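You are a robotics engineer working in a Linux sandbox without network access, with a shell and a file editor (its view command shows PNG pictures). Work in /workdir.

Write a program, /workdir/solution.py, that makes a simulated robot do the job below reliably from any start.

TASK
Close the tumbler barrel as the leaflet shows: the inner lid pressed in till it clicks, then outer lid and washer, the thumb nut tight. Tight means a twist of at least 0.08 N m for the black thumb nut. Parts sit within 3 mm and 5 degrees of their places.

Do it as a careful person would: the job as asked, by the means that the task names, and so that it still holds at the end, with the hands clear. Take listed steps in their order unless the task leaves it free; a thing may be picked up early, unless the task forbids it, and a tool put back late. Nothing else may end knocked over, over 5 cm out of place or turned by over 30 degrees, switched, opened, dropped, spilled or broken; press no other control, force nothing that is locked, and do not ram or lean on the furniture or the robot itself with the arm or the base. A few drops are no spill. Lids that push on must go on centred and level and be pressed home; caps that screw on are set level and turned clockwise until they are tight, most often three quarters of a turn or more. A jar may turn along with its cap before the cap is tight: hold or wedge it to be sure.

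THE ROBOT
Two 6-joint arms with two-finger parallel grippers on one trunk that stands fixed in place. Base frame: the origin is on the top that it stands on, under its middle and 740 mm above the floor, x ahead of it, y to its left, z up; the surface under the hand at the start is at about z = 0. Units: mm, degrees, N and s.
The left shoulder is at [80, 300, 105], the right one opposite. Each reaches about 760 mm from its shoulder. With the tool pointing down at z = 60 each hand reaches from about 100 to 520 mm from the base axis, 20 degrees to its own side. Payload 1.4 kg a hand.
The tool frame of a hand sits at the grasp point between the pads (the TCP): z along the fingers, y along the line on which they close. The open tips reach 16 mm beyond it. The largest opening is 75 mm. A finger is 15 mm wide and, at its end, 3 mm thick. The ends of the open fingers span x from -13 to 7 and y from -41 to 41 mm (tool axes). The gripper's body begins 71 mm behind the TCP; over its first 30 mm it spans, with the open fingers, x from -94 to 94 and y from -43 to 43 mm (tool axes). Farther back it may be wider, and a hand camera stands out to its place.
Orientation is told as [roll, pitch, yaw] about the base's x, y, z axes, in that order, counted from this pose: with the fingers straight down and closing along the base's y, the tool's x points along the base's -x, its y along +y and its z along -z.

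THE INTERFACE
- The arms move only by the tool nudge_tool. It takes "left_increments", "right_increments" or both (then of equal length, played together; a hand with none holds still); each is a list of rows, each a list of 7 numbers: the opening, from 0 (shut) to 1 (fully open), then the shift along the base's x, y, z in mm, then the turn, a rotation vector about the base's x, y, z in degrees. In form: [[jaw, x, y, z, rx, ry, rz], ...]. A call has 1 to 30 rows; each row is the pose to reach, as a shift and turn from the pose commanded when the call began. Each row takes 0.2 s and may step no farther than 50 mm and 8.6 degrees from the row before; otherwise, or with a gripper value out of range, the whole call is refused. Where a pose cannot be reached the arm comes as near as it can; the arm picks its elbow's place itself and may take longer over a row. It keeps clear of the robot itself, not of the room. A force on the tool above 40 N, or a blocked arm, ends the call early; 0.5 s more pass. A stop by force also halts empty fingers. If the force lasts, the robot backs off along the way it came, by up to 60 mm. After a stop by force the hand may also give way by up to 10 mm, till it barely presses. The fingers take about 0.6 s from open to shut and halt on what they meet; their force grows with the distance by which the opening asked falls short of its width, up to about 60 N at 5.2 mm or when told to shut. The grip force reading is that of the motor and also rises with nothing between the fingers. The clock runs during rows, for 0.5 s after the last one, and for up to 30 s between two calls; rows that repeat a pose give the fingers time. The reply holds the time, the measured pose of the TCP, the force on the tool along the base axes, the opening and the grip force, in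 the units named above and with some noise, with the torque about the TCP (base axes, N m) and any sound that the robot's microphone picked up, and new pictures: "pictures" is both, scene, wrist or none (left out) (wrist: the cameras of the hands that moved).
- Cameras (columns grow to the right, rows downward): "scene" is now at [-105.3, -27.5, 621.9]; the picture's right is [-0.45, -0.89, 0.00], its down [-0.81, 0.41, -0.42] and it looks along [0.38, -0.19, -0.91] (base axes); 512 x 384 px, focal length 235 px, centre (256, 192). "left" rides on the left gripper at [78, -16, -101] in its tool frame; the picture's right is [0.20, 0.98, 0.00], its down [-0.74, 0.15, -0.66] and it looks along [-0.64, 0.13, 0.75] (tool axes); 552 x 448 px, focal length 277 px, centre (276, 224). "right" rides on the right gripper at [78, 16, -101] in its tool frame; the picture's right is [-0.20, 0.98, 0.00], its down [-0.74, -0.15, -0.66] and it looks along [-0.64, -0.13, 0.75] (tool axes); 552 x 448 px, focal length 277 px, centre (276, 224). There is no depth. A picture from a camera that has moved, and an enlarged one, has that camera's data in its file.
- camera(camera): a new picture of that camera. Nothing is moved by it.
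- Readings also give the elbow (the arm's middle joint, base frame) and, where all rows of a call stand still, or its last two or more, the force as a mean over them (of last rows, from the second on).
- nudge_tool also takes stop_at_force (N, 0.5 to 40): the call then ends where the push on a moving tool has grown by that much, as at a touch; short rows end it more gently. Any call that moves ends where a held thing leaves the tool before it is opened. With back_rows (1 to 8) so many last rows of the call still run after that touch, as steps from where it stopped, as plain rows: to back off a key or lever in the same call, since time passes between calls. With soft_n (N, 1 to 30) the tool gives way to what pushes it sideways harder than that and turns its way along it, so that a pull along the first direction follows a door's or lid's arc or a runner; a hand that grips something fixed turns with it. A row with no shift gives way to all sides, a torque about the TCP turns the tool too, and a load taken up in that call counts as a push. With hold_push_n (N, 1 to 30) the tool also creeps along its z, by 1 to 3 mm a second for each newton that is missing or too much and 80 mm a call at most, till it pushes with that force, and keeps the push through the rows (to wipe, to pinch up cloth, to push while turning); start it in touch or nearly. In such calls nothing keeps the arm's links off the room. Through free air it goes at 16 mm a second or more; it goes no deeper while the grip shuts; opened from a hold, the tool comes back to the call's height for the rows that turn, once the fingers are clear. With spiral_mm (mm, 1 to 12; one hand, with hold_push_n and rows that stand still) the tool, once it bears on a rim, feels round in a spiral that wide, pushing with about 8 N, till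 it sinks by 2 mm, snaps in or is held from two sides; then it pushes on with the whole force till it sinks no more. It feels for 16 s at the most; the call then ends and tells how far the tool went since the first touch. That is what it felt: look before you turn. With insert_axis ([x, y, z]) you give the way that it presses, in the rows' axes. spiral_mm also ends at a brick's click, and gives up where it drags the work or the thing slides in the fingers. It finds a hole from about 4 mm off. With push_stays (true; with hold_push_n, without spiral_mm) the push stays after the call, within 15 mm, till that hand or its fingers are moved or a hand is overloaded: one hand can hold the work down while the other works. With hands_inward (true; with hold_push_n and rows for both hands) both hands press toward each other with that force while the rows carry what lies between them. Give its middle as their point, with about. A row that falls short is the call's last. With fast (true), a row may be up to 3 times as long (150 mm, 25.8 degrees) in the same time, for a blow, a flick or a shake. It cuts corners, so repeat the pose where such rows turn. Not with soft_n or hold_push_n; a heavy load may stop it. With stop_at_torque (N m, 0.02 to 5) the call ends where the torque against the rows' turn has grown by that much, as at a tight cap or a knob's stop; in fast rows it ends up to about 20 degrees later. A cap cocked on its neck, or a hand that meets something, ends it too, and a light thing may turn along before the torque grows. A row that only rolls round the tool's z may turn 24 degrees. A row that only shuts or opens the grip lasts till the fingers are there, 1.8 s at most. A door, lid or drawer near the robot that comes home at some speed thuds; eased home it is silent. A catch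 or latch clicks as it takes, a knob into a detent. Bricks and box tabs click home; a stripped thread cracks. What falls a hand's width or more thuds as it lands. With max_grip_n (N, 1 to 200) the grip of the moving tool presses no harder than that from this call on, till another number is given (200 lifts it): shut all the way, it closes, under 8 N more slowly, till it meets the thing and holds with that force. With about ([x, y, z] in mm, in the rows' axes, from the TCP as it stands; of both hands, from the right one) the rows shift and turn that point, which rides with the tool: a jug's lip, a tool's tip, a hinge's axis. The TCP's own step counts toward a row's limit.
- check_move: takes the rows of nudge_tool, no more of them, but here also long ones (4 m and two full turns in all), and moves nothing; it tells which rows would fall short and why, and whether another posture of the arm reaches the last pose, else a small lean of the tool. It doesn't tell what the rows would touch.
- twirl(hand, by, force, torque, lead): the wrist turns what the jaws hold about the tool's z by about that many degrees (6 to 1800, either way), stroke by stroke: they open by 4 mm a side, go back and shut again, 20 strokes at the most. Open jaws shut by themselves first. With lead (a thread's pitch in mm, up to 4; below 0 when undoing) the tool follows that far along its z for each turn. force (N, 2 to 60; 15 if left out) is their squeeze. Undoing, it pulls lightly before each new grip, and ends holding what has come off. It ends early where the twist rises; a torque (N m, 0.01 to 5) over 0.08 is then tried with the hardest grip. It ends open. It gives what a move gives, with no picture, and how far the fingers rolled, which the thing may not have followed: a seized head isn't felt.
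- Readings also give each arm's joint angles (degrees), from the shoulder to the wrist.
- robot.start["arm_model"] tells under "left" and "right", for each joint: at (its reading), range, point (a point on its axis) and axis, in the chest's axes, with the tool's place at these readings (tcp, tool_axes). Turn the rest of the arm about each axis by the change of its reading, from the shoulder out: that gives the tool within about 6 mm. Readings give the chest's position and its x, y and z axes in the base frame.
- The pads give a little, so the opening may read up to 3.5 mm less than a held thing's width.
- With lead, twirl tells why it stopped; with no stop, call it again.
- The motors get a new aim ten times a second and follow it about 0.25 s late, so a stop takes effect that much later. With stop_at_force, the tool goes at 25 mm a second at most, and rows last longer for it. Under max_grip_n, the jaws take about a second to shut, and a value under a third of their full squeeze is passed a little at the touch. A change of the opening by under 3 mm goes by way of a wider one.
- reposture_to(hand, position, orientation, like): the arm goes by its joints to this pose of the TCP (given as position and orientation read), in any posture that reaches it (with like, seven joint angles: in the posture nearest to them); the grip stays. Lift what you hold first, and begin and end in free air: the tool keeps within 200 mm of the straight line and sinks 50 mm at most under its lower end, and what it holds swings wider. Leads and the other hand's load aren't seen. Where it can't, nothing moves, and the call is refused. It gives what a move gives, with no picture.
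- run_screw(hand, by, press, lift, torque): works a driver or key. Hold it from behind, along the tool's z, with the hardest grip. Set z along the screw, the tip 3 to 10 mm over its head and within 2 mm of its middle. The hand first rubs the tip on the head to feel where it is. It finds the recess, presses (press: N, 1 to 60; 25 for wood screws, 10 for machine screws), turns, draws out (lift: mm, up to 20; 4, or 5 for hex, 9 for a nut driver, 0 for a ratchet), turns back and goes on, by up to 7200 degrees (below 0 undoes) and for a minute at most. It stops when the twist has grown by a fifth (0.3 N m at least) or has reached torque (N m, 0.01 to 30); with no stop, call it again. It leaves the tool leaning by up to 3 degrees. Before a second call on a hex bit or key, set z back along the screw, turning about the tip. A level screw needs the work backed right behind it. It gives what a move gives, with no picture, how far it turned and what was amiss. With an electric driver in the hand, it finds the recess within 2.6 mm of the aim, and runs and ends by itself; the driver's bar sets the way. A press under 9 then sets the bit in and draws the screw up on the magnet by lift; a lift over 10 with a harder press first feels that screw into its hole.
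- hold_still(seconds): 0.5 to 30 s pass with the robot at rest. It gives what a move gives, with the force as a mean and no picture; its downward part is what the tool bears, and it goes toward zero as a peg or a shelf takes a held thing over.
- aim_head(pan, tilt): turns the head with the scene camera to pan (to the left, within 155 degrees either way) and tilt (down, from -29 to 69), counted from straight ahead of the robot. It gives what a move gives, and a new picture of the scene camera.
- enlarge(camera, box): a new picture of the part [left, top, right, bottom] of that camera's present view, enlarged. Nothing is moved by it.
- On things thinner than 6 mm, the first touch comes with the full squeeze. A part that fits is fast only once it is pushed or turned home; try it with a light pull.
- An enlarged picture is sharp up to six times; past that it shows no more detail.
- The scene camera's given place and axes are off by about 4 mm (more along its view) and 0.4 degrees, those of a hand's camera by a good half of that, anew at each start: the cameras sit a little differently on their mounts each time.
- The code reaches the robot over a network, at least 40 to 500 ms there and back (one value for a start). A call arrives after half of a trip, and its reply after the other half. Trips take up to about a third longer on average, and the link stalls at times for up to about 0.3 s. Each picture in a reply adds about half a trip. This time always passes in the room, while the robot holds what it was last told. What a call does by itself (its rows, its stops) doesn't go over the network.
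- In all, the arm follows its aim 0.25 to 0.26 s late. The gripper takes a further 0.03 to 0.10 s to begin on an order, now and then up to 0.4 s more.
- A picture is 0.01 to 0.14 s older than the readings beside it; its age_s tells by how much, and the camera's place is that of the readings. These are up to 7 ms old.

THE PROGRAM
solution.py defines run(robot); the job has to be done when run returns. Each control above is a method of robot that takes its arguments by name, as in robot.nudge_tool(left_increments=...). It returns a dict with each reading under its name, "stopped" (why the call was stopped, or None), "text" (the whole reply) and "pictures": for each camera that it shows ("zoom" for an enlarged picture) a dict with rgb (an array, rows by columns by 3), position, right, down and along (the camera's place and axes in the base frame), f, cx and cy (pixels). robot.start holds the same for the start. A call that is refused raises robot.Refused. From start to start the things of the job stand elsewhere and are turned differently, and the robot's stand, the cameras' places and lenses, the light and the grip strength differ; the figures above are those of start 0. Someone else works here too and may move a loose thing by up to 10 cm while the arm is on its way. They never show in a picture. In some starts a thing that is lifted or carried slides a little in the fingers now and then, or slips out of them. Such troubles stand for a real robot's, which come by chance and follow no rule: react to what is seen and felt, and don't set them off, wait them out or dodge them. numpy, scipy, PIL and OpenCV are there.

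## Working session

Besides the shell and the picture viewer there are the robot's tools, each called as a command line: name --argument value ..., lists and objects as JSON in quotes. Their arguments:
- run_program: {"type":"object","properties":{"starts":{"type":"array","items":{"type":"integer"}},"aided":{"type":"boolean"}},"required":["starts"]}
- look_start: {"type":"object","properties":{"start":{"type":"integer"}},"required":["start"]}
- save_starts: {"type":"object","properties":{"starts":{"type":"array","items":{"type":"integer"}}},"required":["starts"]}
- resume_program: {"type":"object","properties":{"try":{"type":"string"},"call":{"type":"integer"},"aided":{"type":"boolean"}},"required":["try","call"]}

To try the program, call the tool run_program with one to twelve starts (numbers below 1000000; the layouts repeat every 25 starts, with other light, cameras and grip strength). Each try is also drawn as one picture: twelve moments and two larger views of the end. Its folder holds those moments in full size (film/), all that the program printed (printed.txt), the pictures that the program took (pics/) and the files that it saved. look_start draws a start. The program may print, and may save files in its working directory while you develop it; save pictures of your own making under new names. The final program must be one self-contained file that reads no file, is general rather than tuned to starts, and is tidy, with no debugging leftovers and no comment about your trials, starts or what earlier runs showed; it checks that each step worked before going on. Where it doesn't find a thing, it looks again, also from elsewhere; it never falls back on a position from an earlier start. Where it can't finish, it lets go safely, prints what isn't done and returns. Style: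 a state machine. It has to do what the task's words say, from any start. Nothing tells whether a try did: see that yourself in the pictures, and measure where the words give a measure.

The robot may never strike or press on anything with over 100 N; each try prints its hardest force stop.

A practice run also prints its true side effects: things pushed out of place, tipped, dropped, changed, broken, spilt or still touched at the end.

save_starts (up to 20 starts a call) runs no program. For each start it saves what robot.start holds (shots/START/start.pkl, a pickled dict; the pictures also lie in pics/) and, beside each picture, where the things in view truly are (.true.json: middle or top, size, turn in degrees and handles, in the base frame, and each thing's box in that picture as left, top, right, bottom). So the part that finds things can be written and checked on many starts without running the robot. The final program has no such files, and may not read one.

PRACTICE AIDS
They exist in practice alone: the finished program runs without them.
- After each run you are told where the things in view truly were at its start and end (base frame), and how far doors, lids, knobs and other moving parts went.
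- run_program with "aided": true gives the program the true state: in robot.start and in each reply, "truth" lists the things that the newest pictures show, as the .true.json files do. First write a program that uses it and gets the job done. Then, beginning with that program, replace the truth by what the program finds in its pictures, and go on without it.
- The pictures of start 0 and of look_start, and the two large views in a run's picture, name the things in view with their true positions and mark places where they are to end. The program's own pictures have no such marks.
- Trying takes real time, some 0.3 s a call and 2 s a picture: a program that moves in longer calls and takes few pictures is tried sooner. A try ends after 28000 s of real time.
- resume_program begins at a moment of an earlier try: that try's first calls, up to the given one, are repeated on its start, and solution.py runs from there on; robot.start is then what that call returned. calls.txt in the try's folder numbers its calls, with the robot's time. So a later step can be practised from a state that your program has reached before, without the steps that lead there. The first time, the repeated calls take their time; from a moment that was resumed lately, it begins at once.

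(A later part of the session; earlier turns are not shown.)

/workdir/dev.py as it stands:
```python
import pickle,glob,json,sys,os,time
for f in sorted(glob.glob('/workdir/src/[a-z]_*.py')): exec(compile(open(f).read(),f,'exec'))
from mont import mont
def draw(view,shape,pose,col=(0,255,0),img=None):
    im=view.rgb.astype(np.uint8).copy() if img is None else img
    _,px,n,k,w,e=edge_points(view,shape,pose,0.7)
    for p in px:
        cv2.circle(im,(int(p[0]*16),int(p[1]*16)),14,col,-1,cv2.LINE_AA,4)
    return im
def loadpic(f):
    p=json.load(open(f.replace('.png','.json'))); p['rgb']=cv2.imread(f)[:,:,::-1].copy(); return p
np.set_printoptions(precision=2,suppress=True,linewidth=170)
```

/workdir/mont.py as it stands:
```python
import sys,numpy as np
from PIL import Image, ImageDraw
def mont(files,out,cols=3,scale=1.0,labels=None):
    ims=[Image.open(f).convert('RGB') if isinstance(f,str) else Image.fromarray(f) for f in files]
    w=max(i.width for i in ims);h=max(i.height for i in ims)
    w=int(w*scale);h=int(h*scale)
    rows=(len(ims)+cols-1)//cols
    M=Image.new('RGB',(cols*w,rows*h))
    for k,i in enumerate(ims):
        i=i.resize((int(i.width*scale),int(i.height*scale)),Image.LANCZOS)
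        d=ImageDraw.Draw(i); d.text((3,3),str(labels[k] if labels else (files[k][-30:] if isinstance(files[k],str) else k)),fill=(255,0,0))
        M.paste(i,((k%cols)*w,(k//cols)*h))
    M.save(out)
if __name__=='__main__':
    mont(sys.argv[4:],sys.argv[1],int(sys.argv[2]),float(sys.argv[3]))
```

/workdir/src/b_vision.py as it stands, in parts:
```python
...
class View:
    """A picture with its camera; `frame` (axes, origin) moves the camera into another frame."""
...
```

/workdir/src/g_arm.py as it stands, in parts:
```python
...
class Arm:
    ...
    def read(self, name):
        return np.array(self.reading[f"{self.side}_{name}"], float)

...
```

run_program --starts '[0,1,2,4,5,6,10,13,16,19,22,23]' --aided true

```text
start 0: the program ran to its end; ended at 14 s after 9 calls; force stops 0; side effects: none; picture: runs/009_start0/film.png
truly, at the start (base frame, mm): tumbler barrel middle [117.0, -50.0, 40.0], turned -1.0 degrees; outer lid middle [349.0, -360.0, 19.0], turned 153.0 degrees; inner lid middle [265.0, -209.0, 31.0], turned -158.0 degrees; black thumb nut middle [30.0, -148.0, 7.0], turned 144.0 degrees; lid board middle [309.0, -268.0, 9.0], turned -39.0 degrees; tumbler barrel leaflet middle [418.0, 5.0, 133.0], turned -55.0 degrees; purple display cloth middle [769.0, -435.0, 16.0], its own corners [[742.0, -444.0, 1.0], [823.0, -519.0, 1.0], [773.0, -512.0, 3.0], [800.0, -359.0, 1.0]], 31% lying open; yellow dusting cloth middle [654.0, -635.0, 21.0], its own corners [[682.0, -577.0, 1.0], [717.0, -674.0, 1.0], [644.0, -680.0, 1.0], [579.0, -561.0, 1.0]], 22% lying open
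truly, at the end (base frame, mm): tumbler barrel middle [117.0, -50.0, 40.0], turned -1.0 degrees; outer lid middle [349.0, -360.0, 19.0], turned 153.0 degrees; inner lid middle [265.0, -209.0, 31.0], turned -158.0 degrees; black thumb nut middle [30.0, -148.0, 7.0], turned 144.0 degrees; lid board middle [309.0, -268.0, 9.0], turned -39.0 degrees; tumbler barrel leaflet middle [418.0, 5.0, 133.0], turned -55.0 degrees
left 9 1 5.9 0.3
right 55 1 6.7 0.2

start 1: the program ran to its end; ended at 9 s after 9 calls; force stops 0; side effects: none; picture: runs/009_start1/film.png
truly, at the start (base frame, mm): tumbler barrel middle [220.0, 138.0, 40.0], turned -124.0 degrees; outer lid middle [232.0, -212.0, 17.0], turned -116.0 degrees; brass washer middle [114.0, -48.0, 18.0], turned 95.0 degrees; inner lid middle [205.0, 1.0, 31.0], turned 79.0 degrees; black thumb nut middle [63.0, 130.0, 7.0], turned -62.0 degrees; purple display cloth middle [386.0, -551.0, 16.0], its own corners [[361.0, -538.0, 1.0], [365.0, -649.0, 1.0], [334.0, -608.0, 3.0], [462.0, -519.0, 1.0]], 31% lying open; tumbler barrel leaflet middle [440.0, 52.0, 133.0], turned -95.0 degrees; lid board middle [173.0, -93.0, 9.0], turned -85.0 degrees; yellow dusting cloth middle [163.0, -612.0, 21.0], its own corners [[224.0, -591.0, 1.0], [181.0, -683.0, 1.0], [125.0, -636.0, 1.0], [163.0, -506.0, 1.0]], 22% lying open
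truly, at the end (base frame, mm): tumbler barrel middle [220.0, 138.0, 40.0], turned -124.0 degrees; outer lid middle [232.0, -212.0, 17.0], turned -116.0 degrees; inner lid middle [205.0, 1.0, 31.0], turned 79.0 degrees; black thumb nut middle [63.0, 130.0, 7.0], turned -62.0 degrees; lid board middle [173.0, -93.0, 9.0], turned -85.0 degrees; tumbler barrel leaflet middle [440.0, 52.0, 133.0], turned -95.0 degrees; purple display cloth middle [386.0, -551.0, 16.0], its own corners [[361.0, -538.0, 1.0], [365.0, -649.0, 1.0], [334.0, -608.0, 3.0], [462.0, -519.0, 1.0]], 31% lying open; yellow dusting cloth middle [163.0, -612.0, 21.0], its own corners [[224.0, -591.0, 1.0], [181.0, -683.0, 1.0], [125.0, -636.0, 1.0], [163.0, -506.0, 1.0]], 22% lying open
left 56 1 9.4 1.5
right 55 1 9.1 0.6

start 2: the program ran to its end; ended at 11 s after 9 calls; force stops 0; side effects: none; picture: runs/009_start2/film.png
truly, at the start (base frame, mm): tumbler barrel middle [117.0, -57.0, 40.0], turned 60.0 degrees; outer lid middle [406.0, -384.0, 16.0], turned 84.0 degrees; inner lid middle [306.0, -167.0, 31.0], turned -117.0 degrees; black thumb nut middle [288.0, -466.0, 7.0], turned 141.0 degrees; lid board middle [321.0, -279.0, 9.0], turned -43.0 degrees; tumbler barrel leaflet middle [372.0, 7.0, 133.0], turned -43.0 degrees; purple display cloth middle [769.0, -435.0, 16.0], its own corners [[742.0, -444.0, 1.0], [823.0, -519.0, 1.0], [773.0, -512.0, 3.0], [800.0, -359.0, 1.0]], 31% lying open; yellow dusting cloth middle [654.0, -635.0, 21.0], its own corners [[682.0, -577.0, 1.0], [717.0, -674.0, 1.0], [644.0, -680.0, 1.0], [579.0, -561.0, 1.0]], 22% lying open
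truly, at the end (base frame, mm): tumbler barrel middle [117.0, -57.0, 40.0], turned 60.0 degrees; outer lid middle [406.0, -384.0, 16.0], turned 84.0 degrees; inner lid middle [306.0, -167.0, 31.0], turned -117.0 degrees; black thumb nut middle [288.0, -466.0, 7.0], turned 141.0 degrees; lid board middle [321.0, -279.0, 9.0], turned -43.0 degrees; tumbler barrel leaflet middle [372.0, 7.0, 133.0], turned -43.0 degrees
left 34 3 7.1 0.3
right 55 1 5.5 0.4

start 4: the program ran to its end; ended at 10 s after 9 calls; force stops 0; side effects: none; picture: runs/009_start4/film.png
truly, at the start (base frame, mm): tumbler barrel middle [175.0, 212.0, 40.0], turned 153.0 degrees; outer lid middle [234.0, -195.0, 19.0], turned -74.0 degrees; brass washer middle [117.0, -52.0, 18.0], turned 99.0 degrees; inner lid middle [242.0, -51.0, 31.0], turned -43.0 degrees; black thumb nut middle [281.0, 93.0, 7.0], turned -145.0 degrees; purple display cloth middle [386.0, -501.0, 16.0], its own corners [[361.0, -488.0, 1.0], [365.0, -599.0, 1.0], [334.0, -558.0, 3.0], [462.0, -469.0, 1.0]], 31% lying open; tumbler barrel leaflet middle [436.0, 63.0, 133.0], turned -89.0 degrees; lid board middle [179.0, -93.0, 9.0], turned -81.0 degrees; yellow dusting cloth middle [163.0, -562.0, 21.0], its own corners [[224.0, -541.0, 1.0], [181.0, -633.0, 1.0], [125.0, -586.0, 1.0], [163.0, -456.0, 1.0]], 22% lying open
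truly, at the end (base frame, mm): tumbler barrel middle [175.0, 212.0, 40.0], turned 153.0 degrees; outer lid middle [234.0, -195.0, 19.0], turned -74.0 degrees; brass washer middle [117.0, -52.0, 18.0], turned 99.0 degrees; inner lid middle [242.0, -51.0, 31.0], turned -43.0 degrees; black thumb nut middle [281.0, 93.0, 7.0], turned -145.0 degrees; tumbler barrel leaflet middle [436.0, 63.0, 133.0], turned -89.0 degrees; lid board middle [179.0, -93.0, 9.0], turned -81.0 degrees; purple display cloth middle [386.0, -501.0, 16.0], its own corners [[361.0, -488.0, 1.0], [365.0, -599.0, 1.0], [334.0, -558.0, 3.0], [462.0, -469.0, 1.0]], 31% lying open; yellow dusting cloth middle [163.0, -562.0, 21.0], its own corners [[224.0, -541.0, 1.0], [181.0, -633.0, 1.0], [125.0, -586.0, 1.0], [163.0, -456.0, 1.0]], 22% lying open
left 40 1 6.8 0.3
right 55 1 5.4 0.9

start 5: the program ran to its end; ended at 10 s after 9 calls; force stops 0; side effects: none; picture: runs/009_start5/film.png
truly, at the start (base frame, mm): tumbler barrel middle [111.0, -68.0, 40.0], turned 107.0 degrees; outer lid middle [411.0, -350.0, 16.0], turned -63.0 degrees; inner lid middle [224.0, -148.0, 28.0], turned 53.0 degrees; black thumb nut middle [335.0, -160.0, 7.0], turned -123.0 degrees; lid board middle [286.0, -289.0, 9.0], turned -37.0 degrees; tumbler barrel leaflet middle [394.0, 9.0, 133.0], turned -47.0 degrees; purple display cloth middle [769.0, -435.0, 16.0], its own corners [[742.0, -444.0, 1.0], [823.0, -519.0, 1.0], [773.0, -512.0, 3.0], [800.0, -359.0, 1.0]], 31% lying open; yellow dusting cloth middle [654.0, -635.0, 21.0], its own corners [[682.0, -577.0, 1.0], [717.0, -674.0, 1.0], [644.0, -680.0, 1.0], [579.0, -561.0, 1.0]], 22% lying open
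truly, at the end (base frame, mm): tumbler barrel middle [111.0, -68.0, 40.0], turned 107.0 degrees; outer lid middle [411.0, -350.0, 16.0], turned -63.0 degrees; inner lid middle [224.0, -148.0, 28.0], turned 53.0 degrees; black thumb nut middle [335.0, -160.0, 7.0], turned -123.0 degrees; lid board middle [286.0, -289.0, 9.0], turned -37.0 degrees; tumbler barrel leaflet middle [394.0, 9.0, 133.0], turned -47.0 degrees
left 12 1 10.7 0.3
right 55 1 9.8 0.6

start 6: the program ran to its end; ended at 10 s after 9 calls; force stops 0; side effects: none; picture: runs/009_start6/film.png
truly, at the start (base frame, mm): tumbler barrel middle [132.0, -68.0, 40.0], turned -169.0 degrees; outer lid middle [358.0, -413.0, 18.0], turned -137.0 degrees; brass washer middle [235.0, -296.0, 18.0], turned 127.0 degrees; inner lid middle [320.0, -273.0, 31.0], turned 64.0 degrees; black thumb nut middle [434.0, -340.0, 16.0], turned -113.0 degrees; lid board middle [309.0, -303.0, 9.0], turned -53.0 degrees; tumbler barrel leaflet middle [395.0, 17.0, 133.0], turned -41.0 degrees; purple display cloth middle [769.0, -435.0, 16.0], its own corners [[742.0, -444.0, 1.0], [823.0, -519.0, 1.0], [773.0, -512.0, 3.0], [800.0, -359.0, 1.0]], 31% lying open; yellow dusting cloth middle [654.0, -635.0, 21.0], its own corners [[682.0, -577.0, 1.0], [717.0, -674.0, 1.0], [644.0, -680.0, 1.0], [579.0, -561.0, 1.0]], 22% lying open
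truly, at the end (base frame, mm): tumbler barrel middle [132.0, -68.0, 40.0], turned -169.0 degrees; outer lid middle [358.0, -413.0, 18.0], turned -137.0 degrees; brass washer middle [235.0, -296.0, 18.0], turned 127.0 degrees; inner lid middle [320.0, -273.0, 31.0], turned 64.0 degrees; black thumb nut middle [434.0, -340.0, 16.0], turned -113.0 degrees; lid board middle [309.0, -303.0, 9.0], turned -53.0 degrees; tumbler barrel leaflet middle [395.0, 17.0, 133.0], turned -41.0 degrees
left 22 3 7.4 0.6
right 55 1 6.6 0.3

start 10: the program ran to its end; ended at 9 s after 9 calls; force stops 0; side effects: none; picture: runs/009_start10/film.png
truly, at the start (base frame, mm): tumbler barrel middle [107.0, -76.0, 40.0], turned -89.0 degrees; outer lid middle [463.0, -418.0, 15.0], turned -129.0 degrees; inner lid middle [308.0, -236.0, 31.0], turned -67.0 degrees; lid board middle [309.0, -369.0, 9.0], turned -49.0 degrees; tumbler barrel leaflet middle [368.0, -50.0, 133.0], turned -42.0 degrees; purple display cloth middle [769.0, -505.0, 16.0], its own corners [[742.0, -515.0, 1.0], [823.0, -590.0, 1.0], [773.0, -582.0, 3.0], [800.0, -430.0, 1.0]], 31% lying open
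truly, at the end (base frame, mm): tumbler barrel middle [107.0, -76.0, 40.0], turned -89.0 degrees; outer lid middle [463.0, -418.0, 15.0], turned -129.0 degrees; inner lid middle [308.0, -236.0, 31.0], turned -67.0 degrees; black thumb nut middle [319.0, -508.0, 16.0], turned -10.0 degrees; lid board middle [309.0, -369.0, 9.0], turned -49.0 degrees; tumbler barrel leaflet middle [368.0, -50.0, 133.0], turned -42.0 degrees
left 55 1 6.6 0.4
right 50 1 5.6 0.5

start 13: the program ran to its end; ended at 12 s after 9 calls; force stops 0; side effects: none; picture: runs/009_start13/film.png
truly, at the start (base frame, mm): tumbler barrel middle [9.0, -151.0, 40.0], turned 121.0 degrees; outer lid middle [337.0, -244.0, 19.0], turned -123.0 degrees; inner lid middle [231.0, -132.0, 31.0], turned 94.0 degrees; black thumb nut middle [63.0, 54.0, 7.0], turned 65.0 degrees; lid board middle [264.0, -224.0, 9.0], turned -33.0 degrees; tumbler barrel leaflet middle [338.0, 63.0, 133.0], turned -50.0 degrees; purple display cloth middle [698.0, -364.0, 16.0], its own corners [[671.0, -373.0, 1.0], [752.0, -449.0, 1.0], [702.0, -441.0, 3.0], [729.0, -288.0, 1.0]], 31% lying open; yellow dusting cloth middle [584.0, -564.0, 21.0], its own corners [[612.0, -506.0, 1.0], [646.0, -603.0, 1.0], [573.0, -609.0, 1.0], [508.0, -490.0, 1.0]], 22% lying open
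truly, at the end (base frame, mm): tumbler barrel middle [9.0, -151.0, 40.0], turned 121.0 degrees; outer lid middle [337.0, -244.0, 19.0], turned -123.0 degrees; inner lid middle [231.0, -132.0, 31.0], turned 94.0 degrees; black thumb nut middle [63.0, 54.0, 7.0], turned 65.0 degrees; lid board middle [264.0, -224.0, 9.0], turned -33.0 degrees; tumbler barrel leaflet middle [338.0, 63.0, 133.0], turned -50.0 degrees
left 4 3 7.9 0.4
right 55 1 6.5 0.3

start 16: the program ran to its end; ended at 11 s after 11 calls; force stops 0; side effects: none; picture: runs/009_start16/film.png
truly, at the start (base frame, mm): tumbler barrel middle [214.0, 184.0, 40.0], turned 67.0 degrees; outer lid middle [209.0, -234.0, 15.0], turned 97.0 degrees; brass washer middle [132.0, -49.0, 18.0], turned 92.0 degrees; inner lid middle [71.0, 116.0, 22.0], turned 41.0 degrees; black thumb nut middle [278.0, 59.0, 7.0], turned 1.0 degrees; purple display cloth middle [386.0, -501.0, 16.0], its own corners [[361.0, -488.0, 1.0], [365.0, -599.0, 1.0], [334.0, -558.0, 3.0], [462.0, -469.0, 1.0]], 31% lying open; tumbler barrel leaflet middle [419.0, 59.0, 133.0], turned -87.0 degrees; lid board middle [188.0, -97.0, 9.0], turned -88.0 degrees; yellow dusting cloth middle [163.0, -562.0, 21.0], its own corners [[224.0, -541.0, 1.0], [181.0, -633.0, 1.0], [125.0, -586.0, 1.0], [163.0, -456.0, 1.0]], 22% lying open
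truly, at the end (base frame, mm): tumbler barrel middle [214.0, 184.0, 40.0], turned 67.0 degrees; outer lid middle [209.0, -234.0, 15.0], turned 97.0 degrees; inner lid middle [71.0, 116.0, 22.0], turned 41.0 degrees; black thumb nut middle [278.0, 59.0, 7.0], turned 1.0 degrees; lid board middle [188.0, -97.0, 9.0], turned -88.0 degrees; tumbler barrel leaflet middle [419.0, 59.0, 133.0], turned -87.0 degrees; purple display cloth middle [386.0, -501.0, 16.0], its own corners [[361.0, -488.0, 1.0], [365.0, -599.0, 1.0], [334.0, -558.0, 3.0], [462.0, -469.0, 1.0]], 31% lying open; yellow dusting cloth middle [163.0, -562.0, 21.0], its own corners [[224.0, -541.0, 1.0], [181.0, -633.0, 1.0], [125.0, -586.0, 1.0], [163.0, -456.0, 1.0]], 22% lying open
left 32 3 10.3 0.3
right 55 1 4.5 0.6

start 19: the program ran to its end; ended at 12 s after 9 calls; force stops 0; side effects: none; picture: runs/009_start19/film.png
truly, at the start (base frame, mm): tumbler barrel middle [280.0, -95.0, 40.0], turned -170.0 degrees; outer lid middle [599.0, -127.0, 19.0], turned 94.0 degrees; brass washer middle [448.0, -210.0, 18.0], turned -172.0 degrees; inner lid middle [487.0, -119.0, 31.0], turned 22.0 degrees; black thumb nut middle [217.0, -192.0, 7.0], turned -110.0 degrees; tumbler barrel leaflet middle [339.0, 135.0, 133.0], turned 12.0 degrees; lid board middle [490.0, -149.0, 9.0], turned 8.0 degrees
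truly, at the end (base frame, mm): tumbler barrel middle [280.0, -95.0, 40.0], turned -170.0 degrees; outer lid middle [599.0, -127.0, 19.0], turned 94.0 degrees; brass washer middle [448.0, -210.0, 18.0], turned -172.0 degrees; inner lid middle [487.0, -119.0, 31.0], turned 22.0 degrees; black thumb nut middle [217.0, -192.0, 7.0], turned -110.0 degrees; tumbler barrel leaflet middle [339.0, 135.0, 133.0], turned 12.0 degrees; lid board middle [490.0, -149.0, 9.0], turned 8.0 degrees
left -11 1 6.4 0.2
right 55 1 6.2 0.3

start 22: the program ran to its end; ended at 10 s after 9 calls; force stops 0; side effects: none; picture: runs/009_start22/film.png
truly, at the start (base frame, mm): tumbler barrel middle [179.0, -205.0, 40.0], turned -130.0 degrees; outer lid middle [601.0, -117.0, 19.0], turned -157.0 degrees; brass washer middle [428.0, -204.0, 18.0], turned 173.0 degrees; inner lid middle [316.0, -158.0, 22.0], turned -80.0 degrees; black thumb nut middle [555.0, -272.0, 11.0], turned -139.0 degrees; lid board middle [484.0, -155.0, 9.0], turned -7.0 degrees; tumbler barrel leaflet middle [313.0, 115.0, 133.0], turned -2.0 degrees
truly, at the end (base frame, mm): tumbler barrel middle [179.0, -205.0, 40.0], turned -130.0 degrees; outer lid middle [601.0, -117.0, 19.0], turned -157.0 degrees; brass washer middle [428.0, -204.0, 18.0], turned 173.0 degrees; inner lid middle [316.0, -158.0, 22.0], turned -80.0 degrees; black thumb nut middle [555.0, -272.0, 11.0], turned -139.0 degrees; tumbler barrel leaflet middle [313.0, 115.0, 133.0], turned -2.0 degrees; lid board middle [484.0, -155.0, 9.0], turned -7.0 degrees
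left 32 3 12.7 0.8
right 55 1 9.4 0.4

start 23: the program ran to its end; ended at 18 s after 11 calls; force stops 0; side effects: none; picture: runs/009_start23/film.png
truly, at the start (base frame, mm): tumbler barrel middle [198.0, 161.0, 40.0], turned -134.0 degrees; outer lid middle [201.0, -186.0, 19.0], turned -177.0 degrees; inner lid middle [204.0, 14.0, 31.0], turned 107.0 degrees; black thumb nut middle [124.0, 37.0, 9.0], turned 130.0 degrees; tumbler barrel leaflet middle [402.0, 94.0, 133.0], turned -94.0 degrees; purple display cloth middle [386.0, -501.0, 16.0], its own corners [[361.0, -488.0, 1.0], [365.0, -599.0, 1.0], [334.0, -558.0, 3.0], [462.0, -469.0, 1.0]], 31% lying open; lid board middle [165.0, -87.0, 9.0], turned -89.0 degrees; yellow dusting cloth middle [163.0, -562.0, 21.0], its own corners [[224.0, -541.0, 1.0], [181.0, -633.0, 1.0], [125.0, -586.0, 1.0], [163.0, -456.0, 1.0]], 22% lying open
truly, at the end (base frame, mm): tumbler barrel middle [198.0, 161.0, 40.0], turned -134.0 degrees; outer lid middle [201.0, -186.0, 19.0], turned -177.0 degrees; inner lid middle [204.0, 14.0, 31.0], turned 107.0 degrees; black thumb nut middle [124.0, 37.0, 9.0], turned 130.0 degrees; tumbler barrel leaflet middle [402.0, 94.0, 133.0], turned -94.0 degrees; lid board middle [165.0, -87.0, 9.0], turned -89.0 degrees; purple display cloth middle [386.0, -501.0, 16.0], its own corners [[361.0, -488.0, 1.0], [365.0, -599.0, 1.0], [334.0, -558.0, 3.0], [462.0, -469.0, 1.0]], 31% lying open; yellow dusting cloth middle [163.0, -562.0, 21.0], its own corners [[224.0, -541.0, 1.0], [181.0, -633.0, 1.0], [125.0, -586.0, 1.0], [163.0, -456.0, 1.0]], 22% lying open
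left 28 3 20.9 0.4
right 55 1 10.9 0.7
```

```bash
cd /workdir && cat >> src/e_scene.py <<'EOF'


def stitch(whole, tiles):
    """One sharp picture out of enlarged tiles, with the whole picture filling in around them."""
    gain = tiles[0]["f"] / whole["f"]
    rgb = cv2.resize(np.asarray(whole["rgb"], np.float32), None, fx=gain, fy=gain, interpolation=cv2.INTER_LINEAR)
    for tile in tiles:
        sharp = np.asarray(tile["rgb"], np.float32)
        left, top = (max(int(round(whole[c] * gain - tile[c])), 0) for c in ("cx", "cy"))
        region = rgb[top:top + sharp.shape[0], left:left + sharp.shape[1]]
        sharp = sharp[:region.shape[0], :region.shape[1]]
        region[:] = sharp * np.median((region + 1) / (cv2.GaussianBlur(sharp, (0, 0), gain / 2) + 1), (0, 1))
    return View(dict(whole, rgb=rgb, f=tiles[0]["f"], cx=whole["cx"] * gain, cy=whole["cy"] * gain))
EOF
cat > t13.py <<'EOF'
exec(open('dev.py').read())
ims=[]
for i in [0,1,10,22]:
    S=pickle.load(open(f'runs/009_start{i}/survey.pkl','rb')); v=stitch(S['base'],S['tiles']); print(v.f,v.size,S['lo'],S['w'])
    g=v.f/S['base']['f']; x,y=(S['lo']*g).astype(int); ims.append(np.clip(v.rgb[y:y+768,x:x+1024],0,255).astype(np.uint8))
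mont(ims,'v/a.png',2,0.9)
EOF
python3 t13.py
```

```text
653.4 [1425 1069] [87 87] 184
659.8 [1681 1261] [113 103] 156
658.2 [1599 1199] [105  98] 164
654.6 [1457 1092] [91 89] 180
```

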